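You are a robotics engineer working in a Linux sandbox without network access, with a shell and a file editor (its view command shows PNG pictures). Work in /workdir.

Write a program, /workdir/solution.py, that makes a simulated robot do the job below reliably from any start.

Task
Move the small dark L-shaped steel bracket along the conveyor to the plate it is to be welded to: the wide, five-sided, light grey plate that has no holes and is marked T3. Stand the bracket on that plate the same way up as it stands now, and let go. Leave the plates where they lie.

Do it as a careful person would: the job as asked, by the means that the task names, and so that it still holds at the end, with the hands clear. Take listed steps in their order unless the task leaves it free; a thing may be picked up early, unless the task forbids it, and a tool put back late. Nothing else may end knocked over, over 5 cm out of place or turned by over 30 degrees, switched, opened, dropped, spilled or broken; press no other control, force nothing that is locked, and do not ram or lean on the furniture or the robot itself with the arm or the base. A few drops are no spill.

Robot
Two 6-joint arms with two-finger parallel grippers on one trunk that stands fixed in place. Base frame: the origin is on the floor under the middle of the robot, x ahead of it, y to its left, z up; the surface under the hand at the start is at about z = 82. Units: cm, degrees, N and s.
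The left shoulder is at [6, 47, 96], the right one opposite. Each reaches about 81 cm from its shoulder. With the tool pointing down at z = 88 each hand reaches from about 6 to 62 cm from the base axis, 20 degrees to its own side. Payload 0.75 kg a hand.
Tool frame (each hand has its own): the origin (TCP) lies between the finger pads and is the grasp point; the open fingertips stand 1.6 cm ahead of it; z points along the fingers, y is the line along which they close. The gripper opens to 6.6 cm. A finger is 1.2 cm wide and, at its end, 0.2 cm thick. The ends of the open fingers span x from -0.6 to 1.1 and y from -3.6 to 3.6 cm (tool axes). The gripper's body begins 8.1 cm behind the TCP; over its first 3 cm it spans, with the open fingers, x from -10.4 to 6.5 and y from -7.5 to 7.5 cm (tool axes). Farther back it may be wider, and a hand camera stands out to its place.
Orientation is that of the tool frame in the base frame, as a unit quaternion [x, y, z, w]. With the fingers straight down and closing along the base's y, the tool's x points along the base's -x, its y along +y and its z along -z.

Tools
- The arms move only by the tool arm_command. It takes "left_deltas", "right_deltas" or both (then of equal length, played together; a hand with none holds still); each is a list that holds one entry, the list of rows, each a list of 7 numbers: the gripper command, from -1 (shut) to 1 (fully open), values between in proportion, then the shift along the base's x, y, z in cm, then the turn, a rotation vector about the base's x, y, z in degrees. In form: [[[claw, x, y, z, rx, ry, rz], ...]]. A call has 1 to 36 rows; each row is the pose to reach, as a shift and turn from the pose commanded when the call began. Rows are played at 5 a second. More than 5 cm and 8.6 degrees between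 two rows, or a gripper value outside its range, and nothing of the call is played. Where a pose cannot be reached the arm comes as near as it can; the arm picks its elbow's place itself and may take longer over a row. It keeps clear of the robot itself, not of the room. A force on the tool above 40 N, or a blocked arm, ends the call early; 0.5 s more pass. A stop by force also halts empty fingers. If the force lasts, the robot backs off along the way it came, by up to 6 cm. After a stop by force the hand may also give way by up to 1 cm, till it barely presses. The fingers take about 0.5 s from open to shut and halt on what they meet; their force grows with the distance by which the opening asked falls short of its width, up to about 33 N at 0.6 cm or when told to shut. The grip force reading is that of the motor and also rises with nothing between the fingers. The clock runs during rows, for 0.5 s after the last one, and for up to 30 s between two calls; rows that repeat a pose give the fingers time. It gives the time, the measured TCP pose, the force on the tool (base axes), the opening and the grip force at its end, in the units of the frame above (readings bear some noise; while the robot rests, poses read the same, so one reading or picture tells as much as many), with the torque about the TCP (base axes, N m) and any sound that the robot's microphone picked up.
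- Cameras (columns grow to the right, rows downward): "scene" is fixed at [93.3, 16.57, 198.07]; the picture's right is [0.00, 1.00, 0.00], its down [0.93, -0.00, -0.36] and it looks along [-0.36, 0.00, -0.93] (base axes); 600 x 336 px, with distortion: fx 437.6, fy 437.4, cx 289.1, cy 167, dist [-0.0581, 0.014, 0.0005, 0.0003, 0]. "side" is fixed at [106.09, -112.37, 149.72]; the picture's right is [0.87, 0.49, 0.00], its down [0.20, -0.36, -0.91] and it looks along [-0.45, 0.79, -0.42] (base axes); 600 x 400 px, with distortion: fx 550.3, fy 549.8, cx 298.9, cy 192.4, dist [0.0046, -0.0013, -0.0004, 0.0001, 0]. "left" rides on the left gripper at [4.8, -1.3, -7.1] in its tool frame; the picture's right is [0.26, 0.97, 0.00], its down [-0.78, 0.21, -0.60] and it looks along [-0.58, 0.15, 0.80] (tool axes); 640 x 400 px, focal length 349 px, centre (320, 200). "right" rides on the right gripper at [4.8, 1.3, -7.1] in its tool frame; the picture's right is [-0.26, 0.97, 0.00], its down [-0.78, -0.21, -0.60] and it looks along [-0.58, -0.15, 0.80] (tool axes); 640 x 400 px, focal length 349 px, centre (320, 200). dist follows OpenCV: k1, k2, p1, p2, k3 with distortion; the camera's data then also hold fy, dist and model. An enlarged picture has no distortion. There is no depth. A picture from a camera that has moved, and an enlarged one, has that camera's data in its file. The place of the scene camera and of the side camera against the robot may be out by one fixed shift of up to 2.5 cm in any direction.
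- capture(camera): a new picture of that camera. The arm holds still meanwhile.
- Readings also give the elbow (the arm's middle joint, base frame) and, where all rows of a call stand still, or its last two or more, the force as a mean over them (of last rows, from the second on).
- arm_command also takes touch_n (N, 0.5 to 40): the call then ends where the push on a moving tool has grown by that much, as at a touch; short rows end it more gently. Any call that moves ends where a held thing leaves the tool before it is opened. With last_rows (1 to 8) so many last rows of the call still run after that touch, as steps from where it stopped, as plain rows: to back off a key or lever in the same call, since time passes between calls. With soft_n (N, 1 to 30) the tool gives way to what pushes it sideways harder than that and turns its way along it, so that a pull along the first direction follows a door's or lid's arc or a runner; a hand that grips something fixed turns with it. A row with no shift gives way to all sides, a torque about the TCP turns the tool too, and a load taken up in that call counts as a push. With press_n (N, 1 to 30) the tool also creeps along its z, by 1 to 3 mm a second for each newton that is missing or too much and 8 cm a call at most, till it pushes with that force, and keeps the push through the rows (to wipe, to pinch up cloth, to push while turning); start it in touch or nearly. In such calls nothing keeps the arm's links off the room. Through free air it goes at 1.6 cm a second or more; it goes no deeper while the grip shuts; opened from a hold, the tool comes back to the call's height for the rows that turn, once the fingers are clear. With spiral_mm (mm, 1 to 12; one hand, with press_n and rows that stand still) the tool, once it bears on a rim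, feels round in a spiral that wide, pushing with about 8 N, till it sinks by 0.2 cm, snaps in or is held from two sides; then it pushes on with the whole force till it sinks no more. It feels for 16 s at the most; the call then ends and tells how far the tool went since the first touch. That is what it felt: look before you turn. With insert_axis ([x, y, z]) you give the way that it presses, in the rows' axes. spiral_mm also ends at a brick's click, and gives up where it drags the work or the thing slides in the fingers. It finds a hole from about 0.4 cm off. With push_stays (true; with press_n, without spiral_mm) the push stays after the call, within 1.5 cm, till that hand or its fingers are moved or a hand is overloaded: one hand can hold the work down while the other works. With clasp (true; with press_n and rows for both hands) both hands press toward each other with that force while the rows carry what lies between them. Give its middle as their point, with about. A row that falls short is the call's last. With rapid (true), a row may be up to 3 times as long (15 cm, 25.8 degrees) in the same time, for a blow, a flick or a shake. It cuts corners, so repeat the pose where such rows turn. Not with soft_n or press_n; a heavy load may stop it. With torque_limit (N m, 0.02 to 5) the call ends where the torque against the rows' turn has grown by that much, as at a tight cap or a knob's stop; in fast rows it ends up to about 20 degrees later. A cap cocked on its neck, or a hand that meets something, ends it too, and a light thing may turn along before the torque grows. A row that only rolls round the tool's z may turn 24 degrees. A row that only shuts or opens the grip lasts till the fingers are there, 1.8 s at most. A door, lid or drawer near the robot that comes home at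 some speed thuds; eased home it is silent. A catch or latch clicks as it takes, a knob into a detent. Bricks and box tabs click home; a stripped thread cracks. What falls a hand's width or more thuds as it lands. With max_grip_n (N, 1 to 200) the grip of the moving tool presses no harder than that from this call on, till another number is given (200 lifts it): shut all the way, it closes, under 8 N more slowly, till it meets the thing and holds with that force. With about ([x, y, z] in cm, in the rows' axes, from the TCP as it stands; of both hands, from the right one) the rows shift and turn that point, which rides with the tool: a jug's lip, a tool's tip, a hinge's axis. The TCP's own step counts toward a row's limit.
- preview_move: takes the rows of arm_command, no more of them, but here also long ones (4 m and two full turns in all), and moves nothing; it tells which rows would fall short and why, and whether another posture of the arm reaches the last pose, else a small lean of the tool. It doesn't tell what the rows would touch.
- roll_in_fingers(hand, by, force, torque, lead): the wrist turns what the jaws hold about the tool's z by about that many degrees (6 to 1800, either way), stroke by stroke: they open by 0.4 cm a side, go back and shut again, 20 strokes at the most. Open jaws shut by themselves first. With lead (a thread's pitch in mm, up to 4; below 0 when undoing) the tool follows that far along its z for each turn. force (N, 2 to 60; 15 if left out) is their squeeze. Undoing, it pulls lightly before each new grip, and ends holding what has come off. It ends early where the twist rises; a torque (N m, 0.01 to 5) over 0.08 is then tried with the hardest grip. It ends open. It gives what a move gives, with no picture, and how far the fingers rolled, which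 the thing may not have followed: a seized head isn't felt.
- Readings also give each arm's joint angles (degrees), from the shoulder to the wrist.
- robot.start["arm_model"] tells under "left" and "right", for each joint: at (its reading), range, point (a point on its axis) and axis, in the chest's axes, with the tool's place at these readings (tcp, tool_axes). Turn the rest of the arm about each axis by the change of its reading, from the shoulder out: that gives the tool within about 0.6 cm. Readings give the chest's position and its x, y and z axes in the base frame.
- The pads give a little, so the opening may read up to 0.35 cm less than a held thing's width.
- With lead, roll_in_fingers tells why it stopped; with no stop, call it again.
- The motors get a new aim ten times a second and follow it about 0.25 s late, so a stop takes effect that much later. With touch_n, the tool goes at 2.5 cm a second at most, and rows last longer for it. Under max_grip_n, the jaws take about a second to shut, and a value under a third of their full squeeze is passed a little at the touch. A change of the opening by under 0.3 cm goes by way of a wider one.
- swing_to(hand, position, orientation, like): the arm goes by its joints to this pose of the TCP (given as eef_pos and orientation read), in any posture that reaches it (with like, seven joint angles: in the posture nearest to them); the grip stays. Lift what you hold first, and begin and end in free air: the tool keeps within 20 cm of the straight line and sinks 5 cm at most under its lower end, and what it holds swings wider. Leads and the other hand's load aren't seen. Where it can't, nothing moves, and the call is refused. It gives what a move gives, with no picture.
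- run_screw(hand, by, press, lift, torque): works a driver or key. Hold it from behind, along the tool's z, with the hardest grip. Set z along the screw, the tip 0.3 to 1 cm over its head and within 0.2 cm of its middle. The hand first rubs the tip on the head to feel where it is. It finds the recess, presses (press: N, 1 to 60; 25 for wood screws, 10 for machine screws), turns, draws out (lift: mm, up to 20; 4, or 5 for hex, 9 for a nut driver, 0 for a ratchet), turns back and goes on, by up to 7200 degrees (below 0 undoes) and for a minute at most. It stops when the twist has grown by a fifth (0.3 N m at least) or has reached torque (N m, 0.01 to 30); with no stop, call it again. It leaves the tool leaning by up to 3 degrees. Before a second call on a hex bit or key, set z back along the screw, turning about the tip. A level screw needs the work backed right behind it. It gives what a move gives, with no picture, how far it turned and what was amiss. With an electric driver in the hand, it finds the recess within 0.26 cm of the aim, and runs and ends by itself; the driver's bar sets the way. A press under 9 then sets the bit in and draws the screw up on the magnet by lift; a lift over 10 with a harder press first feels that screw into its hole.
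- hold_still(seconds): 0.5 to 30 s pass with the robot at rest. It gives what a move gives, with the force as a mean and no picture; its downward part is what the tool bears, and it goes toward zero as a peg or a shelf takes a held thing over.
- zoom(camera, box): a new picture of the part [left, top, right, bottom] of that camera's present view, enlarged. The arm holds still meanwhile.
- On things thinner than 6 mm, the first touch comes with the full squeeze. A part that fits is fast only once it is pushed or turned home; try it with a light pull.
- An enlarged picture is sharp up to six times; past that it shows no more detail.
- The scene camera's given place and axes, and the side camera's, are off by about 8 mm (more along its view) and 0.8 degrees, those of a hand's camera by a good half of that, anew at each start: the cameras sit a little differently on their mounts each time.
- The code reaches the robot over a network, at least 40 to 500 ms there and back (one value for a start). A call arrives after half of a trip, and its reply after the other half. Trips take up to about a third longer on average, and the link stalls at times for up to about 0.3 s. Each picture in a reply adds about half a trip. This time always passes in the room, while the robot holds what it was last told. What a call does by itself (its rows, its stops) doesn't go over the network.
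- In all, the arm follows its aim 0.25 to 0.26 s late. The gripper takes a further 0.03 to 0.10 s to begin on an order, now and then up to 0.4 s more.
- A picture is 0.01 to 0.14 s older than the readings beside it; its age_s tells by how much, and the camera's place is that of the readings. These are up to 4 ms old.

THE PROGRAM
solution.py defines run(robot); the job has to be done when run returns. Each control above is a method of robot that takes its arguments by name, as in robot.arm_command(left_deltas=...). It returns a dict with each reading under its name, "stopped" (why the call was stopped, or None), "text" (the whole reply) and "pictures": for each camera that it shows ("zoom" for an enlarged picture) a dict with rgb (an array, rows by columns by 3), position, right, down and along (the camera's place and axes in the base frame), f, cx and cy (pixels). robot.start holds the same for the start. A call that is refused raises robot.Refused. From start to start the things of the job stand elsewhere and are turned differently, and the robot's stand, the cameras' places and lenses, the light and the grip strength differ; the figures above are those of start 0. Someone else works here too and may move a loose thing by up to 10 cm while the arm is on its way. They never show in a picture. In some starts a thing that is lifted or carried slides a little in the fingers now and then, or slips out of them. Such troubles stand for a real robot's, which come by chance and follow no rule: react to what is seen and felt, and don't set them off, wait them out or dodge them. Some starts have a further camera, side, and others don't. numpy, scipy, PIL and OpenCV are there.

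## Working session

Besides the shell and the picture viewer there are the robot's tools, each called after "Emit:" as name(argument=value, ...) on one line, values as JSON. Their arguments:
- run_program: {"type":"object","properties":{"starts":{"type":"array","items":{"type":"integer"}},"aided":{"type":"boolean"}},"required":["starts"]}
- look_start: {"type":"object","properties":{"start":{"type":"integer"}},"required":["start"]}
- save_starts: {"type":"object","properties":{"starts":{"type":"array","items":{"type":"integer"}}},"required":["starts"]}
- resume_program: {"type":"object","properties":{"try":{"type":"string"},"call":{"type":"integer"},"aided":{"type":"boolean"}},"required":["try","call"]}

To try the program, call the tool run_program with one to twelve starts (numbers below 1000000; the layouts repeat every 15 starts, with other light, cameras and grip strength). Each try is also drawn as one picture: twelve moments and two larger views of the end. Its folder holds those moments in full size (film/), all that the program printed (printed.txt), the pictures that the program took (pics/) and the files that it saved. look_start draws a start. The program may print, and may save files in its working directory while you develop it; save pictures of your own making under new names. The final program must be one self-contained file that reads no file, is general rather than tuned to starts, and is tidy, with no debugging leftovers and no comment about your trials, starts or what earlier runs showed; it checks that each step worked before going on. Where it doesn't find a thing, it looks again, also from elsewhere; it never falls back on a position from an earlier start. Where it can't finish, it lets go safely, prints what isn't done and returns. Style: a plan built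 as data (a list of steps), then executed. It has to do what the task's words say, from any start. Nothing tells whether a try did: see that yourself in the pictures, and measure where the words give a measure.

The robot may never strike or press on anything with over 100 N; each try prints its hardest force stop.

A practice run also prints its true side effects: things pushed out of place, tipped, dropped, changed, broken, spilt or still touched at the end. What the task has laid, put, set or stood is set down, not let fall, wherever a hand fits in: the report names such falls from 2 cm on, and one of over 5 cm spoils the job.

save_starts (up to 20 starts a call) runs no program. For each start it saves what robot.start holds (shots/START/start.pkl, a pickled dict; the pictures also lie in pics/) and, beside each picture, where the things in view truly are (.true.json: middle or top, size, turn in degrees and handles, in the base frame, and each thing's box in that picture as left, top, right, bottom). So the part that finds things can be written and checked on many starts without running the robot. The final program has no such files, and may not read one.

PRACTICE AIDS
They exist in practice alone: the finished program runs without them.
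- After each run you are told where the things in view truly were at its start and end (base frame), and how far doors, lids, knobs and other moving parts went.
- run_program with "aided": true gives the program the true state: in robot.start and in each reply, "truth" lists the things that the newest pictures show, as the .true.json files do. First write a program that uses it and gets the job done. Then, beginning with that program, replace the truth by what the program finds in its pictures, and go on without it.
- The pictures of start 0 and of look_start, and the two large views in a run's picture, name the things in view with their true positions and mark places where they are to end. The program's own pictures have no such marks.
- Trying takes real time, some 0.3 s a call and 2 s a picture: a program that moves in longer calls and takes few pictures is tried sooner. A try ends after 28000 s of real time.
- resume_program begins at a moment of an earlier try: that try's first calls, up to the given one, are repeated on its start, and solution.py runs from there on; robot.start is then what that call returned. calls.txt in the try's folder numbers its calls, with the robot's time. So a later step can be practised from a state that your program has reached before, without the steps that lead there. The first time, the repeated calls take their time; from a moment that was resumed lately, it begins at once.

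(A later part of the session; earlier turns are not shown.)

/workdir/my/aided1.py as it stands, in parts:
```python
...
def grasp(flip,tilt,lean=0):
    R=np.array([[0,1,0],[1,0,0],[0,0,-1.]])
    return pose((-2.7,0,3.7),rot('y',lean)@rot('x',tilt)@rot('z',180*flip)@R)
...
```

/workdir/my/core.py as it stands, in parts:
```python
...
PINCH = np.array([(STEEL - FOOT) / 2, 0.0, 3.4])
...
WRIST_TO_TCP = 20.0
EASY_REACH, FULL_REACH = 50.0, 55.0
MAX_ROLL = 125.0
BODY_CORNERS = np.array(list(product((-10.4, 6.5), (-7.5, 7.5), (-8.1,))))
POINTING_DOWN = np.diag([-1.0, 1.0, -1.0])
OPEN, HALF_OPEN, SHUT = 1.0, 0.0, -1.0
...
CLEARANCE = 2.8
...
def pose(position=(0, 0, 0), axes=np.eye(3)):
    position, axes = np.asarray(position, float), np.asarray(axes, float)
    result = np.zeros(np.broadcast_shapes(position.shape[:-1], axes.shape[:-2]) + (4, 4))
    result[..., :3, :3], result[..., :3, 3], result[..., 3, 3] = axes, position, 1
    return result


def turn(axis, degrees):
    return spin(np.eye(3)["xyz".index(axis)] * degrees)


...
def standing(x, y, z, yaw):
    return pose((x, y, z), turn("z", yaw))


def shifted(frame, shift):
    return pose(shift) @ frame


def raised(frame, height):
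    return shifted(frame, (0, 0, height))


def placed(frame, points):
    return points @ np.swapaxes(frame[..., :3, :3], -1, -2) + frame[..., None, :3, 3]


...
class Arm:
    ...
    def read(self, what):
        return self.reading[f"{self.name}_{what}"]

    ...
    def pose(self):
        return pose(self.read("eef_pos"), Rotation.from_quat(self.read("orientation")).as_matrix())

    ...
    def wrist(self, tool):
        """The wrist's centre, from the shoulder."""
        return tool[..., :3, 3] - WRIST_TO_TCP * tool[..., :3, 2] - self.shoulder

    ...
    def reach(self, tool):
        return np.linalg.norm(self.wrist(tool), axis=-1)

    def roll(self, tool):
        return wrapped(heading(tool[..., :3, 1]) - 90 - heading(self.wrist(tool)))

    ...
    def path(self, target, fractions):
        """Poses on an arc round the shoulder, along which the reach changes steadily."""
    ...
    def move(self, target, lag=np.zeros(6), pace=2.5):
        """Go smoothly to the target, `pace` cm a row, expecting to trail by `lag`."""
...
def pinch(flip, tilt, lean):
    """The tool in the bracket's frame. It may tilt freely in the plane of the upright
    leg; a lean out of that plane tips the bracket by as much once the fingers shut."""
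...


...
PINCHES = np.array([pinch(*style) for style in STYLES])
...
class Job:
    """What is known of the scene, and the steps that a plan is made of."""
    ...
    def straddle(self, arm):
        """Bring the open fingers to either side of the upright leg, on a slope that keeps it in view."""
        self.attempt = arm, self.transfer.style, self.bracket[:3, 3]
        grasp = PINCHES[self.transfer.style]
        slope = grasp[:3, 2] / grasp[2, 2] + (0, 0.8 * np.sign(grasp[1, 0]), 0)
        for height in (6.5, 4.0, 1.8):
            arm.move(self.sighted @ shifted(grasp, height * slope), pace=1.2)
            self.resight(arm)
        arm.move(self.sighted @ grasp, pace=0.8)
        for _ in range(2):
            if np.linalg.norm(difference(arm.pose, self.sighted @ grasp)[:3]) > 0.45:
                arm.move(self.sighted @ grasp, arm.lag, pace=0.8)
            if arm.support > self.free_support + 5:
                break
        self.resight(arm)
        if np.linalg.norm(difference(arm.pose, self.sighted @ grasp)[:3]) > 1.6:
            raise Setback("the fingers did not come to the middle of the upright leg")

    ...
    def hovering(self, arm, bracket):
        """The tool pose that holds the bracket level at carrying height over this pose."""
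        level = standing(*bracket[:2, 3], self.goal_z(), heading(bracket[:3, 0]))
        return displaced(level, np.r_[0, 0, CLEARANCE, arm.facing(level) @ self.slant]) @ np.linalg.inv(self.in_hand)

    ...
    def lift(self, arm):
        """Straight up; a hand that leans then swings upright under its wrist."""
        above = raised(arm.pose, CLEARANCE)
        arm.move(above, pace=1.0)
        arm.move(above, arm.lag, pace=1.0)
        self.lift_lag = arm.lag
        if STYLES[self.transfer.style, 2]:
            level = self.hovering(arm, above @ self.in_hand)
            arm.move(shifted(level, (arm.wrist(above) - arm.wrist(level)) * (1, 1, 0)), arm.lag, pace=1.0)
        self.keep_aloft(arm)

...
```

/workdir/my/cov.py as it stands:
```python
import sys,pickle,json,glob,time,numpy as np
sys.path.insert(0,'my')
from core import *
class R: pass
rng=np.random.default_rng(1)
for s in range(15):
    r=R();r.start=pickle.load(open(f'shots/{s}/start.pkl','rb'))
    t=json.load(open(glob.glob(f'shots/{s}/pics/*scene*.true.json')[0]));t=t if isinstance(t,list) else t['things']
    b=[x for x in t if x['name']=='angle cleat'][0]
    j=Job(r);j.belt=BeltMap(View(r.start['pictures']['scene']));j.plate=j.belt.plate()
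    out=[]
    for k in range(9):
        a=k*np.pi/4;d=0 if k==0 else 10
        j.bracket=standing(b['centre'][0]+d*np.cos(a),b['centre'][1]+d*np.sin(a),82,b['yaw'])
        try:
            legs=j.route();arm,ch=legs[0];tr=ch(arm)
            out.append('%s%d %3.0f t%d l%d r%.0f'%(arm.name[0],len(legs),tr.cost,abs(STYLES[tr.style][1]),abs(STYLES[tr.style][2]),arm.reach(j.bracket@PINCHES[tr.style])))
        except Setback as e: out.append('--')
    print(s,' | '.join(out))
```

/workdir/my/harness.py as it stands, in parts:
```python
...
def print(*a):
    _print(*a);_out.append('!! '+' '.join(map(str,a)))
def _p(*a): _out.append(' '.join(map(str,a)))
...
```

```bash
cd /workdir && sed -n 325,660p my/core.py
```

```text
    def cells(places):
        return np.round((places[:, :2] - (AREA_X[0], AREA_Y[0])) / CELL).astype(np.int32)[:, ::-1].copy()

    def plate(self):
        """The wide, light, five-sided patch with the fewest holes, or None."""
        margin = cv2.distanceTransform(np.pad(self.seen, 1).astype(np.uint8), cv2.DIST_L2, 3)[1:-1, 1:-1]
        for level in (1.35, 1.5, 1.25, 1.7, 1.15, 1.9):
            light = ((self.brightness > level) & ~self.coloured & self.seen).astype(np.uint8)
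            light = cv2.morphologyEx(light, cv2.MORPH_OPEN, np.ones((3, 3), np.uint8))
            found = []
            for contour in cv2.findContours(light, cv2.RETR_EXTERNAL, cv2.CHAIN_APPROX_NONE)[0]:
                patch = cv2.fillPoly(np.zeros_like(light), [contour], 1)
                width = 2 * CELL * cv2.distanceTransform(np.pad(patch, 1), cv2.DIST_L2, 5).max()
                hull = cv2.convexHull(contour)
                if width < PLATE_MIN_WIDTH or cv2.contourArea(contour) < 0.8 * cv2.contourArea(hull):
                    continue
                corners = main_corners(hull[:, 0], 1.2 / CELL)
                sides = [(a, b) for a, b in zip(corners, np.roll(corners, -1, 0))
                         if margin[tuple((a + b)[::-1] // 2)] > 3]
                cut_off = margin[patch > 0].min() <= 3
                long_sides = sum(np.linalg.norm(a - b) * CELL > 4 for a, b in sides)
                if long_sides == 5 or (cut_off and long_sides == 4):
                    holes = cv2.connectedComponents(patch & (1 - light))[0]
                    found.append((holes, Plate(self.places(corners), [self.places(side) for side in sides])))
            if found:
                return min(found, key=lambda item: item[0])[1]
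        return None

    def room(self, plate, bracket, places):
        """Distance from each place to the plate, a rail, a slot or a loose tool."""
        blocked = ((self.coloured | (self.brightness < 0.55)) & self.seen).astype(np.uint8)
        cv2.circle(blocked, self.cells(bracket[None, :3, 3])[0].tolist(), round(LENGTH / CELL), 0, -1)
        blocked |= (self.coloured & (self.brightness > 1)).astype(np.uint8)
        blocked = cv2.morphologyEx(blocked, cv2.MORPH_OPEN, np.ones((4, 4), np.uint8))
        cv2.fillPoly(blocked, [self.cells(plate.outline())], 1)
        columns, rows = self.cells(places).T
        return CELL * cv2.distanceTransform(1 - blocked, cv2.DIST_L2, 5)[rows, columns]


def main_corners(polygon, tolerance):
    """Drop the corners of a convex polygon that hardly stand out."""
    while len(polygon) > 3:
        before, after = np.roll(polygon, 1, 0) - polygon, np.roll(polygon, -1, 0) - polygon
        areas = np.abs(before[:, 0] * after[:, 1] - before[:, 1] * after[:, 0])
        slight = areas < tolerance * np.linalg.norm(after - before, axis=1)
        if not slight.any():
            break
        polygon = np.delete(polygon, np.where(slight, areas, np.inf).argmin(), 0)
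    return polygon


class Plate:
    """The plate's outline as it was seen, about a frame in the middle of its top."""

    def __init__(self, corners, sides):
        moments = cv2.moments(corners.astype(np.float32))
        centroid = np.array([moments["m10"], moments["m01"]]) / moments["m00"]
        middle = (centroid + cv2.minEnclosingCircle(corners.astype(np.float32))[0]) / 2
        self.frame = standing(*middle, BELT_Z + STEEL, 0)
        self.corners = np.pad(corners - middle, ((0, 0), (0, 1)))
        self.shape = Shape(np.pad(np.array(sides) - middle, ((0, 0), (0, 0), (0, 1))))

    def outline(self):
        return placed(self.frame, self.corners)[:, :2]

    def depth(self, points):
        """How far inside the outline the outermost of the points lies."""
        outline = self.outline().astype(np.float32)
        return min(cv2.pointPolygonTest(outline, (float(x), float(y)), True) for x, y, _ in points)

    def follow(self, view):
        """Find the outline again, partly hidden as it may be; tell whether it is seen."""
        stayed = self.shape.sweep(view, [self.frame], level_grid(1.2, 0.4), 0.25, 0.7)[0][0]
        guesses = [self.frame @ pose(axes=turn("z", yaw)) for yaw in range(-30, 31, 2)]
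        score, frame = self.shape.sweep(view, guesses, level_grid(24.4, 0.4), 0.25, 0.7)[0]
        if score > max(stayed + 0.15, 0.4):
            self.frame, stayed = frame, score
        return stayed > 0.4


# ---------------------------------------------------------------- arms

class Arm:
    """One arm. Its soft joints trail the command; `lag` is by how much."""

    def __init__(self, robot, name):
        self.robot, self.name, self.reading = robot, name, robot.start
        joints = np.array(robot.start["arm_model"][name]["point"]) + robot.start["chest position"]
        self.shoulder = joints[1]
        self.span = np.linalg.norm(joints[3] - joints[1]) + np.linalg.norm(joints[5] - joints[3])
        self.command, self.claw, self.full_reach = self.pose, OPEN, FULL_REACH
        self.distrust = np.zeros(len(STYLES))
        self.camera = np.linalg.inv(View(robot.start["pictures"][name]).from_base @ self.pose)
        outward = np.sign(self.shoulder[1])
        self.rest = pose((self.shoulder[0] + 24, self.shoulder[1] + 8 * outward, TRAVEL_Z + 2), POINTING_DOWN)

    def read(self, what):
        return self.reading[f"{self.name}_{what}"]

    @property
    def pose(self):
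        return pose(self.read("eef_pos"), Rotation.from_quat(self.read("orientation")).as_matrix())

    @property
    def lag(self):
        return difference(self.pose, self.command)

    @property
    def support(self):
        """The upward force on the tool."""
        return self.reading.get(f"{self.name}_mean force", self.read("contact_force"))[2]

    @property
    def holds(self):
        return self.claw == SHUT and self.read("gripper_width") > STEEL / 3

    def fingers(self):
        """Two wedges that enclose the fingers."""
        wedge = np.array([*product((-0.9, 0.9), (-0.3, 0.6), (2.0,)), *product((-2.2, 2.2), (-0.3, 3.6), (-4.5,))])
        wedge[:, 1] += self.read("gripper_width") / 2
        return [placed(self.pose, wedge * (1, side, 1)) for side in (-1, 1)]

    def wrist(self, tool):
        """The wrist's centre, from the shoulder."""
        return tool[..., :3, 3] - WRIST_TO_TCP * tool[..., :3, 2] - self.shoulder

    def facing(self, frame):
        """The arm's axes when it points to that frame."""
        return turn("z", heading(frame[:3, 3] - self.shoulder))

    def reach(self, tool):
        return np.linalg.norm(self.wrist(tool), axis=-1)

    def roll(self, tool):
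        return wrapped(heading(tool[..., :3, 1]) - 90 - heading(self.wrist(tool)))

    def upper_arm_slope(self, tool):
        reach = self.reach(tool)
        return np.arcsin(self.wrist(tool)[2] / reach) + np.arccos(min(reach / self.span, 1))

    def strain(self, tool):
        """How awkward tool poses are; infinite for those that cannot be taken. Near
        full stretch the joints' friction reads as a force that would stop the arm."""
        reach, roll = self.reach(tool), np.abs(self.roll(tool))
        possible = (reach < self.full_reach) & (reach > 22) & (roll < MAX_ROLL)
        return np.where(possible, (reach - EASY_REACH).clip(0) ** 2 + (roll / 40) ** 2, np.inf)

    def path(self, target, fractions):
        """Poses on an arc round the shoulder, along which the reach changes steadily."""
        ends = []
        for tool in (self.pose, target):
            wrist, roll = self.wrist(tool), self.roll(tool)
            tilt = spin_vector(turn("z", -heading(wrist) - roll) @ tool[:3, :3] @ POINTING_DOWN)
            ends.append(np.r_[heading(wrist), np.hypot(*wrist[:2]), wrist[2], roll, tilt])
        poses = []
        for fraction in fractions:
            bearing, radius, height, roll, *tilt = ends[0] + fraction * (ends[1] - ends[0])
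            axes = turn("z", bearing + roll) @ spin(tilt) @ POINTING_DOWN
            wrist = self.shoulder + turn("z", bearing) @ (radius, 0, height)
            poses.append(pose(wrist + WRIST_TO_TCP * axes[:, 2], axes))
        return poses

    def move(self, target, lag=np.zeros(6), pace=2.5):
        """Go smoothly to the target, `pace` cm a row, expecting to trail by `lag`."""
        outline = self.path(target, np.linspace(0, 1, 9))
        legs = np.array([difference(b, a) for a, b in zip(outline, outline[1:])])
        rows = 8 * max(np.linalg.norm(legs[:, :3], axis=1).max() / pace, np.linalg.norm(legs[:, 3:], axis=1).max() / 5)
        count = max(2, int(np.ceil(rows)))
        fractions = (1 - np.cos(np.linspace(0, np.pi, count + 1)[1:])) / 2
        change = lag - self.lag
        lead = int(np.ceil(max(np.linalg.norm(change[:3]) / 2, np.linalg.norm(change[3:]) / 4)))
        commands = [displaced(self.pose, -self.lag - change * (k + 1) / lead) for k in range(lead)]
        commands += [displaced(tool, -lag) for tool in self.path(target, fractions)]
        self.play(commands + commands[-1:] * 2)

    def nudge(self, height):
        self.move(raised(self.pose, height), self.lag, pace=1.0)

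    def forget_stops(self):
        """A stop shifts the command by an unknown way; at rest the true lag is slight."""
        if np.linalg.norm(self.lag[:3]) > 1.2:
            self.command = self.pose

    def grip(self, claw):
        self.claw = claw
        self.play([self.command] * 3)

    def play(self, commands):
        for first in range(0, len(commands), 36):
            batch = commands[first:first + 36]
            rows = [[self.claw, *difference(command, self.command).tolist()] for command in batch]
            self.reading = self.robot.arm_command(**{f"{self.name}_deltas": [rows]})
            self.command = self.pose if self.reading["stopped"] else batch[-1]
            if self.reading["stopped"]:
                if self.reach(self.pose) > EASY_REACH + 2:
                    self.full_reach = min(self.full_reach, self.reach(self.pose)) - 1
                raise Setback(self.reading["stopped"])


def pinch(flip, tilt, lean):
    """The tool in the bracket's frame. It may tilt freely in the plane of the upright
    leg; a lean out of that plane tips the bracket by as much once the fingers shut."""
    return pose(PINCH + (0, 0, 0.03 * abs(lean)), turn("y", lean) @ turn("x", tilt) @ turn("z", flip) @ POINTING_DOWN)


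STYLES = np.array(list(product((-90, 90), range(-60, 61, 10), (0, -5, 5, -10, 10, -20, 20, -30, 30, -40, 40))))
PINCHES = np.array([pinch(*style) for style in STYLES])
HOLDS = np.array([pinch(flip, tilt, 0) for flip, tilt, _ in STYLES])
STYLE_COSTS = np.where(placed(PINCHES, BODY_CORNERS)[..., 2].min(1) > 1.8,
                       (STYLES[:, 1] / 10) ** 2 + (STYLES[:, 1] / 25) ** 4 + (STYLES[:, 2] / 2) ** 2, np.inf)


def pick_costs(arm, brackets):
    """The cost of each style of pinch, for each pose of the bracket."""
    return arm.strain(raised(brackets[..., None, :, :] @ PINCHES, CLEARANCE)) + STYLE_COSTS + arm.distrust


def transfer_costs(arm, bracket, goals):
    """The cost of taking the bracket to each goal (rows) with each style (columns)."""
    return pick_costs(arm, bracket) + arm.strain(raised(goals[:, None] @ HOLDS, CLEARANCE))


# ---------------------------------------------------------------- the job

Step = namedtuple("Step", "what action arguments", defaults=((),))
Transfer = namedtuple("Transfer", "cost style goal")


class Job:
    """What is known of the scene, and the steps that a plan is made of."""

    def __init__(self, robot):
        self.robot = robot
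        self.arms = {name: Arm(robot, name) for name in ("left", "right")}
        self.belt = self.plate = None
        self.bracket = None        # as the survey saw it, or where it was set down
        self.ways_up = []          # whether its lettering was on the foot, for each survey
        self.sighted = None        # as the working hand sees it, with that arm's errors
        self.offset = np.zeros(3)  # from the first of these to the second
        self.slant = np.zeros(3)   # how that hand sees level things turned, in its arm's axes
        self.transfer = None
        self.attempt = None        # the arm, style and place of the last pinch
        self.in_hand = None        # the bracket in the tool's frame
        self.hold_match = 0.0      # how well that fitted the hand's last picture
        self.free_support = 0.0    # what joint friction reads as force on the way down
        self.lift_lag = np.zeros(6)

    # Looking.

    def look(self, camera, box=None):
        if box is None:
            picture = self.robot.capture(camera=camera)["pictures"][camera]
        else:
            picture = self.robot.zoom(camera=camera, box=box)["pictures"]["zoom"]
        return View(picture, self.arms[camera].fingers() if camera in self.arms else ())

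    def lookouts(self):
        """Views of the belt, as (camera, view): from the fixed cameras, then from the hands."""
        for camera in ("scene", "side"):
            if camera in self.robot.start["pictures"]:
                yield camera, self.look(camera)
        for arm in self.arms.values():
            for bearing in np.sign(arm.shoulder[1]) * np.array([-5, -20, -35, -50]):
                around = turn("z", bearing)
                arm.move(pose(arm.shoulder + around @ (32, 0, 20), around @ POINTING_DOWN))
                yield arm.name, self.look(arm.name)
            arm.move(arm.rest)

    def surface_z(self, place):
        return BELT_Z + (STEEL if self.plate.depth([place]) > 0 else 0)

    def clear_hands(self):
        for arm in self.arms.values():
            if np.linalg.norm(difference(arm.pose, arm.rest)[:3]) < 5:
                continue
            if arm.pose[2, 3] < TRAVEL_Z - 5:
                inward = -4 * arm.facing(arm.pose)[:, 0]
                arm.move(raised(shifted(arm.pose, inward), TRAVEL_Z - 2 - arm.pose[2, 3]))
            arm.move(arm.rest, pace=3.0)
            if np.linalg.norm(difference(arm.pose, arm.rest)[:3]) > 8:
                raise Setback(f"the {arm.name} hand did not get clear")
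            arm.forget_stops()

    def find_plate(self):
        for _, view in self.lookouts():
            if self.plate and self.plate.follow(view):
                return
            plate = BeltMap(view).plate()
            if plate:
                self.plate = plate
                return
        raise Setback("the five-sided plate is not to be seen")

    def examine(self, camera, view, place):
        """Enlarge a place and fit the bracket there; gives (match, pose, enlarged view)."""
        place = np.r_[place[:2], self.surface_z(place)]
        middle, reach = view.project([place + (0, 0, 2)])[0], 9 * view.scale(place)
        middle = middle.clip(0, view.size)
        box = np.r_[np.maximum(middle - reach, 0), np.minimum(middle + reach, view.size)]
        close = self.look(camera, box.astype(int).tolist())
        return *bracket_from_afar(close, place, ABOUT_LEVEL if camera in self.arms else LEVEL), close

    def likely_places(self, view):
        if self.bracket is not None and view.shows(self.bracket[:3, 3]):
            yield self.bracket[:3, 3]
        yield from bracket_candidates(view, 10)

    def find_bracket(self):
        for camera, view in self.lookouts():
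            if camera == "scene":
                self.belt = BeltMap(view)
            best = (0, None, None)
            for place in self.likely_places(view):
                best = max(best, self.examine(camera, view, place), key=lambda result: result[0])
                if best[0] > SURE_MATCH:
                    break
            if best[0] > FAIR_MATCH:
                self.note_bracket(best[1])
                if camera == "scene":
                    self.ways_up.append(lettering_on_foot(best[2], self.bracket))
                return
        raise Setback("no standing bracket is to be seen")

    def note_bracket(self, bracket):
        """A pinch that has left the bracket where it was is less likely to be chosen again."""
        if self.attempt:
            arm, style, place = self.attempt
            if np.linalg.norm(bracket[:3, 3] - place) < 3:
                arm.distrust += 20 * np.exp(-(((STYLES - STYLES[style]) / 15) ** 2).sum(1))
            else:
                for arm in self.arms.values():
                    arm.distrust *= 0
        self.bracket, self.attempt = bracket, None

    # Choosing.
```

```bash
cd /workdir && export OMP_NUM_THREADS=1 OPENBLAS_NUM_THREADS=1; python3 my/stats.py 011; python3 my/cov.py; cat runs/011_start47/calls.txt | head -30; head -60 runs/011_start47/out.txt
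```

```text
011_start35 afar 3 0.91/0.00 hand 0.92 near [0.83, 0.83, 0.88] hold 0.89 slid 0 tcpz 3.7 F 27.0 r 50.9 h 1.6..4.0 tilt 6 rel [(85.0, 0), (85.6, 0)] ['90 -30 0', '90 30 0']
011_start41 afar 3 0.92/0.00 hand 0.89 near [0.8, 0.83, 0.84] hold 0.86 slid 0 tcpz 4.2 F 29.0 r 56.3 h 1.6..3.9 tilt 3 rel [(85.1, 2), (85.6, 0)] ['-90 -20 0', '90 30 0']
011_start45 afar 3 0.94/0.00 hand 0.83 near [0.77, 0.79, 0.79] hold 0.8 slid 2 tcpz 3.8 F 26.0 r 53.0 h 1.0..3.9 tilt 2 rel [(85.0, 0), (85.6, 0)] ['-90 -40 0', '90 20 0']
011_start46 afar 3 0.93/0.00 hand 0.9 near [0.8, 0.83, 0.85] hold 0.71 slid 4 tcpz 3.6 F 26.0 r 50.8 h 1.8..3.8 tilt 3 rel [(85.0, 0), (85.6, 0)] ['-90 -30 0', '90 30 0']
011_start47 afar 13 0.95/0.49 hand 0.74 near [] hold 1 slid 0 tcpz 0 F 16.0 r 50.1  rel [] []
011_start48 afar 5 0.84/0.00 hand 0.9 near [0.75, 0.78, 0.8] hold 0.82 slid 2 tcpz 5.2 F 28.0 r 52.8 h 0.6..3.7 tilt 2 rel [(85.0, 0), (85.6, 0)] ['-90 -40 0', '-90 -40 0', '90 30 0']
011_start49 afar 5 0.92/0.00 hand 0.9 near [0.73, 0.75, 0.79] hold 0.85 slid 3 tcpz 5.9 F 25.0 r 54.6 h 0.0..4.1 tilt 3 rel [(85.0, 0), (85.6, 0)] ['-90 -30 0', '90 30 0', '90 20 -5', '90 40 0']
011_start50 afar 7 0.94/0.73 hand 0.83 near [0.58, 0.66, 0.68] hold 0.79 slid 4 tcpz 3.5 F 27.0 r 55.6 h 1.0..4.2 tilt 2 rel [(85.0, 0), (85.6, 0)] ['90 -20 0', '90 0 0', '90 40 0', '90 40 0']
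011_start51 afar 3 0.94/0.00 hand 0.87 near [0.76, 0.8, 0.8] hold 0.86 slid 0 tcpz 3.5 F 26.0 r 53.0 h 1.7..3.6 tilt 3 rel [(85.0, 0), (85.6, 0)] ['-90 -20 0', '90 30 0']
011_start52 afar 4 0.92/0.00 hand 0.84 near [0.83, 0.89, 0.91] hold 0.9 slid 0 tcpz 3.3 F 26.0 r 54.2 h 1.4..4.0 tilt 3 rel [(85.1, 1), (85.6, 0)] ['90 -20 0', '90 -10 0', '90 40 0']
011_start53 afar 3 0.97/0.00 hand 0.86 near [0.78, 0.8, 0.82] hold 0.84 slid 2 tcpz 3.7 F 27.0 r 53.1 h 1.7..4.1 tilt 2 rel [(85.0, 0), (85.6, 0)] ['-90 -30 0', '90 20 0']
011_start55 afar 4 0.96/0.00 hand 0.8 near [0.82, 0.83, 0.88] hold 0.83 slid 1 tcpz 3.8 F 29.0 r 53.4 h 1.5..4.0 tilt 2 rel [(85.0, 1), (85.6, 0)] ['-90 -30 -10', '90 30 0']
0 l2  43 t40 l0 r51 | l2  53 t40 l0 r53 | l2  35 t30 l0 r48 | l2  34 t30 l0 r44 | l2  34 t30 l0 r46 | l2  42 t40 l0 r50 | l2  85 t50 l0 r55 | -- | l2 110 t60 l0 r55
1 l2  33 t30 l0 r35 | l2  32 t30 l0 r36 | l2  32 t30 l0 r28 | l2  33 t30 l0 r25 | l2  33 t30 l0 r29 | l2  34 t30 l0 r37 | l2  33 t30 l0 r43 | l2  33 t30 l0 r45 | l2  33 t30 l0 r42
2 l2  72 t40 l5 r53 | l2 100 t50 l5 r55 | l2  55 t30 l0 r51 | l2  52 t30 l0 r47 | r1  46 t40 l5 r53 | r1  30 t30 l5 r52 | r1  69 t40 l10 r54 | -- | --
3 l2  52 t30 l0 r36 | l2  53 t30 l0 r40 | l2  53 t30 l0 r32 | l2  52 t30 l0 r27 | l2  52 t30 l0 r29 | l2  52 t30 l0 r36 | l2  52 t30 l0 r42 | l2  52 t30 l0 r46 | l2  53 t30 l0 r45
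4 l2  36 t20 l0 r41 | l2  37 t30 l0 r46 | l2  37 t30 l0 r39 | l2  37 t20 l0 r32 | l2  35 t20 l0 r33 | l2  34 t20 l0 r40 | l2  34 t20 l0 r47 | l2  37 t20 l0 r51 | l2  37 t20 l0 r50
5 l2  42 t30 l0 r50 | l2  42 t20 l0 r50 | l2  41 t30 l0 r45 | l2  42 t30 l0 r40 | l2  42 t30 l0 r42 | l2  42 t20 l0 r47 | l2  52 t0 l0 r51 | l2  62 t0 l5 r52 | l2  52 t0 l0 r51
6 l2  28 t20 l0 r49 | l2  37 t30 l0 r51 | l2  28 t20 l0 r47 | l2  28 t20 l0 r41 | l2  28 t20 l0 r40 | l2  28 t20 l0 r46 | l2  35 t30 l0 r50 | l2  53 t40 l0 r52 | l2  54 t40 l0 r53
7 l2  41 t20 l0 r50 | l2  44 t10 l0 r50 | l2  40 t30 l0 r47 | l2  40 t30 l0 r43 | l2  40 t30 l0 r46 | l2  41 t20 l0 r50 | l2  53 t0 l0 r51 | l2  56 t30 l0 r46 | l2  57 t30 l0 r46
8 l2  28 t30 l0 r33 | l2  29 t30 l0 r39 | l2  29 t20 l0 r34 | l2  29 t20 l0 r27 | l2  28 t30 l0 r23 | l2  27 t30 l0 r29 | l2  27 t30 l0 r36 | l2  28 t30 l0 r41 | l2  28 t30 l0 r42
9 l2  41 t30 l0 r44 | l2  43 t30 l0 r47 | l2  43 t30 l0 r40 | l2  42 t30 l0 r35 | l2  40 t30 l0 r37 | r1  19 t30 l0 r52 | r1  18 t30 l0 r52 | r1  49 t50 l0 r52 | l2  52 t20 l0 r52
10 l2  56 t30 l5 r54 | l2 145 t20 l20 r53 | l2  37 t30 l0 r52 | l2  32 t20 l0 r47 | l2  31 t20 l0 r48 | r1  39 t40 l0 r54 | r1  63 t50 l0 r54 | l2 448 t30 l40 r54 | l2 441 t20 l40 r53
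11 l2  44 t20 l0 r51 | l2  69 t0 l5 r52 | l2  43 t20 l0 r49 | l2  42 t20 l0 r42 | l2  41 t20 l0 r42 | l2  40 t20 l0 r48 | l2  66 t20 l5 r54 | l2 161 t10 l20 r53 | l2 162 t10 l20 r53
12 l2  38 t20 l0 r46 | l2  43 t10 l0 r50 | l2  38 t30 l0 r47 | l2  38 t30 l0 r40 | l2  38 t20 l0 r36 | l2  36 t20 l0 r41 | l2  36 t20 l0 r48 | l2  52 t10 l5 r51 | l2  57 t0 l5 r51
13 l2  47 t30 l0 r46 | l2  47 t30 l0 r49 | l2  47 t30 l0 r42 | l2  47 t30 l0 r36 | l2  47 t30 l0 r37 | l2  47 t30 l0 r44 | l2  48 t20 l0 r48 | l2  54 t10 l0 r49 | l2  53 t20 l0 r52
14 l2  38 t20 l0 r44 | l2  40 t20 l0 r47 | l2  40 t20 l0 r40 | l2  39 t20 l0 r35 | l2  37 t20 l0 r36 | r1  30 t40 l0 r52 | r1  29 t40 l0 r52 | l2  52 t20 l5 r52 | l2  48 t20 l5 r51
1 2.1 s arm_command
2 6.3 s arm_command
3 6.5 s capture
4 6.9 s capture
5 8.8 s zoom
6 15.3 s arm_command
7 17.3 s arm_command
8 17.5 s capture
9 20.0 s arm_command
10 25.6 s arm_command
11 25.8 s capture
12 26.5 s capture
13 26.9 s zoom
14 29.2 s zoom
15 30.0 s capture
16 30.6 s capture
17 31.0 s zoom
18 31.8 s capture
19 32.5 s capture
20 32.9 s zoom
21 33.8 s capture
22 34.4 s capture
23 34.8 s zoom
24 35.5 s capture
25 36.1 s capture
26 36.5 s zoom
27 37.2 s capture
28 37.9 s capture
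29 38.3 s zoom
30 39.0 s capture
move the hands clear
l t=2 n=7 [30.2 55.2 106.] lag=[0.2 0.2 0.] Fz=4.1 w=6.59 r=39.5 F=13
r t=6 n=17 [30.1 -55.2 106.] lag=[0.1 -0.2 0.] Fz=7.5 w=6.62 r=39.6 F=16
find the plate
find the bracket
bracket_from_afar 0.97 [54.7 3.8 84.8] y7 t1 true ([55.2, 4.4, 85.0], 8.0, 0)
move the hands clear
look at the bracket from the left hand
CHOICE 72.0 [-90 -40 -5] [46. -2. 85.] y0 t0
l t=15 n=26 [49.4 11.7 95.7] lag=[-0.2 0.4 -0.3] Fz=-1.2 w=6.59 r=50.1 F=15
l t=17 n=6 [49.6 11.5 93.3] lag=[0. 0.2 0.3] Fz=6.2 w=6.59 r=49.4 F=7
bracket_from_hand 0.74 [61.7 -0.6 84.7] y6 t3 true ([61.9, -0.3, 85.0], 6.0, 0)
!! Setback: could not look at the bracket from the left hand: the hand sees the bracket elsewhere
move the hands clear
l t=20 n=7 [46.5 13.9 100.2] lag=[0. -0.1 -1.8] Fz=-4.2 w=6.59 r=49.0 F=10
l t=26 n=24 [30.3 55.1 106.] lag=[0.3 0.1 0.] Fz=4.1 w=6.59 r=39.5 F=13
find the plate
find the bracket
bracket_from_afar 0.49 [57.1 -1.2 84.8] y178 t1 true ([61.9, -0.3, 85.0], 6.0, 0)
bracket_from_afar 0.95 [61.2 -1. 84.5] y5 t1 true ([61.9, -0.3, 85.0], 6.0, 0)
move the hands clear
!! Setback: the bracket or the plate is out of reach
move the hands clear
find the plate
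find the bracket
bracket_from_afar 0.95 [61.2 -1. 84.6] y5 t1 true ([61.9, -0.3, 85.0], 6.0, 0)
move the hands clear
!! Setback: the bracket or the plate is out of reach
move the hands clear
find the plate
find the bracket
bracket_from_afar 0.95 [61.2 -1. 84.5] y5 t1 true ([61.9, -0.3, 85.0], 6.0, 0)
move the hands clear
!! Setback: the bracket or the plate is out of reach
move the hands clear
find the plate
find the bracket
bracket_from_afar 0.95 [61.2 -1. 84.6] y5 t1 true ([61.9, -0.3, 85.0], 6.0, 0)
move the hands clear
!! Setback: the bracket or the plate is out of reach
move the hands clear
find the plate
find the bracket
bracket_from_afar 0.95 [61.2 -1. 84.6] y5 t1 true ([61.9, -0.3, 85.0], 6.0, 0)
move the hands clear
!! Setback: the bracket or the plate is out of reach
move the hands clear
find the plate
find the bracket
bracket_from_afar 0.95 [61.2 -1. 84.5] y5 t1 true ([61.9, -0.3, 85.0], 6.0, 0)
move the hands clear
!! Setback: the bracket or the plate is out of reach
move the hands clear
find the plate
find the bracket
bracket_from_afar 0.95 [61.2 -1. 84.5] y5 t1 true ([61.9, -0.3, 85.0], 6.0, 0)
move the hands clear
!! Setback: the bracket or the plate is out of reach
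move the hands clear
find the plate
```

```bash
cd /workdir && export OMP_NUM_THREADS=1 OPENBLAS_NUM_THREADS=1; cp my/core.py my/core_v3.py; cat > my/cov2.py <<'E'
import sys,pickle,json,glob,time,numpy as np
sys.path.insert(0,'my')
from core import *
class R: pass
def pin(flip,tilt,lean,tw):
    ax=turn('z',tw)@turn("y", lean) @ turn("x", tilt) @ turn("z", flip) @ POINTING_DOWN
    return pose(PINCH+(0,-np.sign(tilt)*abs(tw)/30,0.03*abs(lean)),ax)
sets={}
for n,ls,tw in (('lean40',(0,5,10,20,30,40),(0,)),('tw45',(0,),(0,15,30,45)),('tw60',(0,),(0,15,30,45,60)),('l10tw30',(0,10),(0,15,30)),('l10tw45',(0,10),(0,15,30,45))):
    S=set((f,t,a*l,b*w) for f in(-90,90) for t in range(-60,61,10) for l in ls for w in tw for a in(-1,1) for b in(-1,1))
    P=np.array([pin(*s) for s in S]);P=P[placed(P,BODY_CORNERS)[...,2].min(1)>1.8];sets[n]=P
for s in range(15):
    r=R();r.start=pickle.load(open(f'shots/{s}/start.pkl','rb'))
    t=json.load(open(glob.glob(f'shots/{s}/pics/*scene*.true.json')[0]));t=t if isinstance(t,list) else t['things']
    b=[x for x in t if x['name']=='angle cleat'][0]
    j=Job(r);out=[]
    for n,P in sets.items():
        w=0
        for a in np.arange(0,6.28,0.1):
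            B=standing(b['centre'][0]+10*np.cos(a),b['centre'][1]+10*np.sin(a),82,b['yaw'])
            T=raised(B@P,CLEARANCE)
            m=min(np.where(abs(arm.roll(T))<MAX_ROLL,arm.reach(T),99).min() for arm in j.arms.values())
            w=max(w,m)
        out.append('%s %.1f'%(n,w))
    print(s,b['centre'],b['yaw'],out)
print([(tuple(s[:2]),round(placed(p,BODY_CORNERS)[:,2].min(),1)) for s,p in zip(STYLES.tolist(),PINCHES) if s[2]==0 and s[0]==90])
E
python3 my/cov2.py; python3 - <<'E'
import json,glob
for s in (0,2,10):
    t=json.load(open(glob.glob(f'/workdir/shots/{s}/pics/*scene*.true.json')[0]));t=t if isinstance(t,list) else t['things']
    for x in t: print(s,{k:v for k,v in x.items() if k!='box'})
E
```

```text
0 [56.0, 7.6, 85.0] 38.0 ['lean40 56.3', 'tw45 55.3', 'tw60 55.3', 'l10tw30 55.3', 'l10tw45 55.3']
1 [39.3, 20.7, 85.0] 70.0 ['lean40 38.1', 'tw45 35.4', 'tw60 35.4', 'l10tw30 35.4', 'l10tw45 35.4']
2 [55.2, 4.4, 85.0] 8.0 ['lean40 58.3', 'tw45 54.7', 'tw60 54.4', 'l10tw30 55.6', 'l10tw45 54.7']
3 [42.3, 19.4, 85.0] 23.0 ['lean40 39.8', 'tw45 36.2', 'tw60 36.2', 'l10tw30 36.2', 'l10tw45 36.2']
4 [36.8, 21.1, 85.0] -56.0 ['lean40 35.2', 'tw45 34.0', 'tw60 31.1', 'l10tw30 36.8', 'l10tw45 33.9']
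5 [37.5, 15.5, 85.0] -80.0 ['lean40 38.1', 'tw45 34.6', 'tw60 34.1', 'l10tw30 37.0', 'l10tw45 34.6']
6 [58.7, 28.4, 85.0] 59.0 ['lean40 48.4', 'tw45 47.8', 'tw60 47.8', 'l10tw30 47.8', 'l10tw45 47.8']
7 [39.5, 20.9, 85.0] -159.0 ['lean40 39.5', 'tw45 35.9', 'tw60 35.9', 'l10tw30 36.0', 'l10tw45 35.9']
8 [45.2, 33.6, 85.0] 37.0 ['lean40 35.6', 'tw45 31.9', 'tw60 31.9', 'l10tw30 31.9', 'l10tw45 31.9']
9 [36.9, 14.3, 85.0] -49.0 ['lean40 40.4', 'tw45 42.1', 'tw60 38.6', 'l10tw30 44.7', 'l10tw45 41.4']
10 [54.6, 11.7, 85.0] -17.0 ['lean40 54.4', 'tw45 52.3', 'tw60 50.1', 'l10tw30 55.2', 'l10tw45 52.3']
11 [51.6, 22.0, 85.0] -35.0 ['lean40 47.2', 'tw45 47.6', 'tw60 44.4', 'l10tw30 50.4', 'l10tw45 47.2']
12 [48.0, 33.0, 85.0] -41.0 ['lean40 38.5', 'tw45 36.2', 'tw60 34.1', 'l10tw30 39.2', 'l10tw45 36.2']
13 [35.4, 26.9, 85.0] -113.0 ['lean40 28.2', 'tw45 27.8', 'tw60 27.8', 'l10tw30 27.8', 'l10tw45 27.8']
14 [39.5, 16.8, 85.0] -46.0 ['lean40 40.5', 'tw45 41.9', 'tw60 38.4', 'l10tw30 44.5', 'l10tw45 41.2']
[((90, -60), np.float64(-1.6)), ((90, -50), np.float64(0.6)), ((90, -40), np.float64(2.9)), ((90, -30), np.float64(5.2)), ((90, -20), np.float64(7.5)), ((90, -10), np.float64(9.6)), ((90, 0), np.float64(11.5)), ((90, 10), np.float64(10.2)), ((90, 20), np.float64(8.8)), ((90, 30), np.float64(7.2)), ((90, 40), np.float64(5.4)), ((90, 50), np.float64(3.6)), ((90, 60), np.float64(1.8))]
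0 {'name': 'angle cleat', 'centre': [56.0, 7.6, 85.0], 'size': [6.0, 8.0, 6.0], 'yaw': 38.0, 'tilt': 0, 'foot_top_z': [82.0, 88.0]}
0 {'name': 'corner tab plate', 'centre': [59.7, -25.5, 82.3], 'size': [40.4, 25.6, 0.6], 'yaw': -49.0, 'tilt': 0, 'foot_top_z': [82.0, 82.6]}
0 {'name': 'wire brush', 'centre': [74.5, 50.5, 84.0], 'size': [26.6, 3.0, 4.0], 'yaw': 180.0, 'tilt': 0, 'foot_top_z': [82.0, 86.0], 'handles': [[82.1, 50.5, 85.3]]}
2 {'name': 'angle cleat', 'centre': [55.2, 4.4, 85.0], 'size': [6.0, 8.0, 6.0], 'yaw': 8.0, 'tilt': 0, 'foot_top_z': [82.0, 88.0]}
2 {'name': 'corner tab plate', 'centre': [64.7, -25.5, 82.3], 'size': [40.4, 25.6, 0.6], 'yaw': -49.0, 'tilt': 0, 'foot_top_z': [82.0, 82.6]}
10 {'name': 'angle cleat', 'centre': [54.6, 11.7, 85.0], 'size': [6.0, 8.0, 6.0], 'yaw': -17.0, 'tilt': 0, 'foot_top_z': [82.0, 88.0]}
10 {'name': 'corner tab plate', 'centre': [59.7, -25.5, 82.3], 'size': [40.4, 25.6, 0.6], 'yaw': -49.0, 'tilt': 0, 'foot_top_z': [82.0, 82.6]}
10 {'name': 'wire brush', 'centre': [74.5, 62.1, 84.0], 'size': [26.6, 3.0, 4.0], 'yaw': 180.0, 'tilt': 0, 'foot_top_z': [82.0, 86.0], 'handles': [[82.1, 62.1, 85.3]]}
```

View /workdir/start0/pics/000_scene.png

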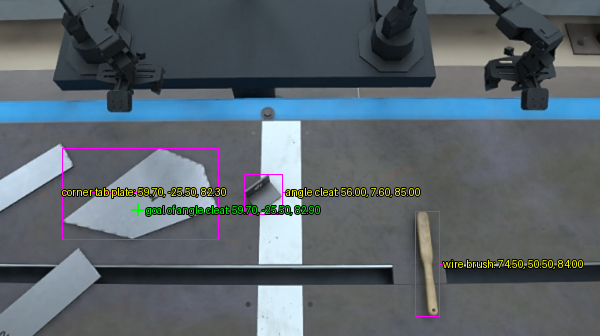

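```bash
cd /workdir && grep -h "^STYLE" runs/0{09,10,11}*/out.txt | sort | uniq -c | sort -k1nr | head -50; grep -hoE "F=[0-9]+ .+" runs/*/out.txt | cut -d' ' -f2- | sed 's/[0-9.]\+/N/g' | sort | uniq -c;  grep -h "Setback" runs/*/out.txt | sed 's/[0-9.]\+/N/g' | sort | uniq -c
```

```text
     27 STYLE [90 30 0]
     13 STYLE [-90 -20 0]
     12 STYLE [-90 -30 0]
      9 STYLE [90 40 0]
      6 STYLE [90 20 0]
      4 STYLE [-90 -40 0]
      4 STYLE [90 -10 0]
      4 STYLE [90 -20 0]
      3 STYLE [90 -30 0]
      2 STYLE [-90 -10 0]
      2 STYLE [-90 -30 -10]
      1 STYLE [-90 -50 0]
      1 STYLE [90 0 0]
      1 STYLE [90 20 -5]
      2 stopped in row N (left hand): the held thing left the tool; the commanded pose is now the measured one
      2 stopped in row N (right hand): the held thing left the tool; the commanded pose is now the measured one
      2 !! Setback: could not carry it: stopped in row N (left hand): the held thing left the tool; the commanded pose is now the measured one
      1 !! Setback: could not carry it: stopped in row N (right hand): the force on the tool passed its limit at N N (the readings are from after the stop); the commanded pose is now the measured one
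      2 !! Setback: could not carry it: stopped in row N (right hand): the held thing left the tool; the commanded pose is now the measured one
      5 !! Setback: could not carry it: the bracket has slid to the fingertips
      2 !! Setback: could not carry it: the bracket slipped out of the fingers
      1 !! Setback: could not check that the bracket stands on the plate: the bracket does not stand wholly on the plate
      6 !! Setback: could not lift it: stopped in row N (right hand): the force on the tool passed its limit at N N (the readings are from after the stop); the commanded pose is now the measured one
      4 !! Setback: could not lift it: the bracket has slid to the fingertips
      1 !! Setback: could not lift it: the bracket slipped out of the fingers
      3 !! Setback: could not look at the bracket from the left hand: the hand sees the bracket elsewhere
      1 !! Setback: could not look at the bracket from the right hand: the bracket is not where it was seen
      2 !! Setback: could not look at the bracket from the right hand: the hand sees the bracket elsewhere
     29 !! Setback: could not straddle its upright leg: the bracket is no longer under the hand
     11 !! Setback: the bracket or the plate is out of reach
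```

```bash
cd /workdir && export OMP_NUM_THREADS=1 OPENBLAS_NUM_THREADS=1; python3 - <<'E'
s=open('my/core.py').read()
def rep(a,b):
    global s
    assert s.count(a)==1,(s.count(a),a)
    s=s.replace(a,b)
rep("EASY_REACH, FULL_REACH = 50.0, 55.0","EASY_REACH, SAFE_REACH, FULL_REACH = 50.0, 54.5, 59.0")
rep("self.command, self.claw, self.full_reach = self.pose, OPEN, FULL_REACH","self.command, self.claw, self.safe_reach = self.pose, OPEN, SAFE_REACH")
rep("""        possible = (reach < self.full_reach) & (reach > 22) & (roll < MAX_ROLL)
        return np.where(possible, (reach - EASY_REACH).clip(0) ** 2 + (roll / 40) ** 2, np.inf)
""","""        stretch = (reach - EASY_REACH).clip(0) ** 2 + 150 * (reach - self.safe_reach).clip(0)
        return np.where((reach > 22) & (reach < FULL_REACH) & (roll < MAX_ROLL), stretch + (roll / 40) ** 2, np.inf)
""")
rep("""                if self.reach(self.pose) > EASY_REACH + 2:
                    self.full_reach = min(self.full_reach, self.reach(self.pose)) - 1
""","""                if "force" in self.reading["stopped"] and self.reach(self.pose) > EASY_REACH + 2:
                    self.safe_reach = min(self.safe_reach, self.reach(self.pose)) - 1
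""")
a=s.index("def pinch(flip, tilt, lean):");b=s.index("def pick_costs")
s=s[:a]+'''def pinch(flip, tilt, twist):
    """The tool in the bracket's frame. For more reach it may tilt in the plane of the upright
    leg, and twist about the vertical, which turns the bracket by as much once the fingers shut."""
    place = PINCH + (0, -np.sign(tilt) * abs(twist) / 30, max(abs(tilt) - 40, 0) / 30)
    return pose(place, turn("z", twist) @ turn("x", tilt) @ turn("z", flip) @ POINTING_DOWN)


STYLES = np.array([(flip, tilt, twist) for flip in (-90, 90) for tilt in range(-60, 61, 10)
                   for twist in range(-40, 41, 10) if abs(twist) <= abs(tilt)
                   and placed(pinch(flip, tilt, twist), BODY_CORNERS)[:, 2].min() > 2])
PINCHES = np.array([pinch(*style) for style in STYLES])
HOLDS = pose(PINCHES[:, :3, 3], [pinch(flip, tilt, 0)[:3, :3] for flip, tilt, _ in STYLES])
STYLE_COSTS = (STYLES[:, 1] / 10) ** 2 + (STYLES[:, 1] / 25) ** 4 + (STYLES[:, 2] / 4) ** 2


'''+s[b:]
rep("""        slope = grasp[:3, 2] / grasp[2, 2] + (0, 0.8 * np.sign(grasp[1, 0]), 0)
""","""        slope = grasp[:3, 2] / grasp[2, 2] + np.cross(grasp[:3, 1], (0, 0, -0.8))
""")
rep('''        """Straight up; a hand that leans then swings upright under its wrist."""
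''','')
rep("""        if STYLES[self.transfer.style, 2]:
            level = self.hovering(arm, above @ self.in_hand)
            arm.move(shifted(level, (arm.wrist(above) - arm.wrist(level)) * (1, 1, 0)), arm.lag, pace=1.0)
""","")
open('my/core.py','w').write(s)
E
python3 -c "
import sys;sys.path.insert(0,'my')
from core import *
print(len(STYLES))"; time python3 my/cov.py
```

```text
134
0 l2  43 t40 l0 r51 | l2  53 t40 l0 r53 | l2  35 t30 l0 r48 | l2  34 t30 l0 r44 | l2  34 t30 l0 r46 | l2  42 t40 l0 r50 | l2  96 t60 l0 r53 | l2 272 t60 l10 r55 | l2 107 t60 l10 r53
1 l2  33 t30 l0 r35 | l2  32 t30 l0 r36 | l2  32 t30 l0 r28 | l2  33 t30 l0 r25 | l2  33 t30 l0 r29 | l2  34 t30 l0 r37 | l2  33 t30 l0 r43 | l2  33 t30 l0 r45 | l2  33 t30 l0 r42
2 l2  64 t40 l10 r52 | l2  88 t50 l10 r53 | l2  55 t30 l0 r51 | l2  52 t30 l0 r47 | r1  40 t40 l10 r53 | r1  27 t30 l10 r52 | r1  52 t40 l10 r54 | r1 148 t60 l30 r54 | l2 168 t60 l30 r54
3 l2  52 t30 l0 r36 | l2  53 t30 l0 r40 | l2  53 t30 l0 r32 | l2  52 t30 l0 r27 | l2  51 t30 l0 r29 | r1  60 t50 l10 r53 | l2  51 t30 l0 r42 | l2  52 t30 l0 r46 | l2  52 t30 l0 r45
4 l2  36 t20 l0 r41 | l2  37 t30 l0 r46 | l2  37 t30 l0 r39 | l2  37 t20 l0 r32 | l2  35 t20 l0 r33 | l2  34 t20 l0 r40 | l2  34 t20 l0 r47 | l2  37 t20 l0 r51 | l2  37 t20 l0 r50
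5 l2  42 t30 l0 r50 | l2  42 t20 l0 r50 | l2  41 t30 l0 r45 | l2  42 t30 l0 r40 | l2  42 t30 l0 r42 | l2  42 t20 l0 r47 | r1  56 t40 l10 r54 | l2  63 t10 l0 r51 | l2  52 t0 l0 r51
6 l2  28 t20 l0 r49 | l2  37 t30 l0 r51 | l2  28 t20 l0 r47 | l2  28 t20 l0 r41 | l2  28 t20 l0 r40 | l2  28 t20 l0 r46 | l2  35 t30 l0 r50 | l2  53 t40 l0 r52 | l2  54 t40 l0 r53
7 l2  41 t20 l0 r50 | l2  44 t10 l0 r50 | l2  40 t30 l0 r47 | l2  40 t30 l0 r43 | l2  40 t30 l0 r46 | l2  41 t20 l0 r50 | l2  53 t0 l0 r51 | l2  55 t30 l0 r46 | l2  56 t30 l0 r46
8 l2  28 t30 l0 r33 | l2  29 t30 l0 r39 | l2  29 t20 l0 r34 | l2  29 t20 l0 r27 | l2  28 t30 l0 r23 | l2  27 t30 l0 r29 | l2  27 t30 l0 r36 | l2  28 t30 l0 r41 | l2  28 t30 l0 r42
9 l2  41 t30 l0 r44 | l2  43 t30 l0 r47 | l2  43 t30 l0 r40 | l2  42 t30 l0 r35 | l2  40 t30 l0 r37 | r1  19 t30 l0 r52 | r1  18 t30 l0 r52 | r1  48 t40 l10 r54 | l2  50 t30 l10 r51
10 l2  52 t40 l10 r52 | l2  97 t50 l20 r54 | l2  37 t30 l0 r52 | l2  32 t20 l0 r47 | l2  31 t20 l0 r48 | r1  39 t40 l10 r53 | r1  58 t50 l10 r53 | l2 174 t50 l40 r54 | l2 171 t50 l40 r54
11 l2  44 t20 l0 r51 | l2  73 t10 l0 r53 | l2  43 t20 l0 r49 | l2  42 t20 l0 r42 | l2  41 t20 l0 r42 | l2  40 t20 l0 r48 | l2  66 t30 l10 r54 | l2 142 t40 l30 r53 | l2 109 t40 l20 r53
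12 l2  38 t20 l0 r46 | l2  43 t10 l0 r50 | l2  38 t30 l0 r47 | l2  38 t30 l0 r40 | l2  38 t20 l0 r36 | l2  36 t20 l0 r41 | l2  36 t20 l0 r48 | l2  53 t10 l0 r53 | l2  57 t0 l0 r52
13 l2  47 t30 l0 r46 | l2  47 t30 l0 r49 | l2  47 t30 l0 r42 | l2  47 t30 l0 r36 | l2  47 t30 l0 r37 | l2  47 t30 l0 r44 | l2  48 t20 l0 r48 | l2  54 t10 l0 r49 | l2  53 t20 l0 r52
14 l2  38 t20 l0 r44 | l2  40 t20 l0 r47 | l2  40 t20 l0 r40 | l2  39 t20 l0 r35 | l2  37 t20 l0 r36 | r1  30 t40 l0 r52 | r1  29 t40 l0 r52 | l2  53 t20 l10 r53 | l2  48 t20 l10 r52
real	0m16.135s
user	0m15.490s
sys	0m0.419s
```

```bash
cd /workdir && cat > my/force.py <<'E'

_base=STYLE_COSTS.copy()
_run2=run
def run(robot):
    k=int(round(abs(robot.start['left_eef_pos'][0]+robot.start['right_eef_pos'][1])*100))
    t,w=[(60,30),(50,40),(40,30),(60,10),(50,20),(40,40)][k%6]
    _p('FORCE',t,w)
    STYLE_COSTS[:]=_base+np.where((abs(STYLES[:,1])==t)&(abs(STYLES[:,2])==w),0,400)
    _run2(robot)
_ms=Job.make_safe;_n=[0]
def make_safe(s):
    _n[0]+=1
    if _n[0]>=2: STYLE_COSTS[:]=_base
    _ms(s)
Job.make_safe=make_safe
E
cat my/core.py my/harness.py my/force.py > solution.py; python3 -c "import solution"
```

```text
(no output)
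```

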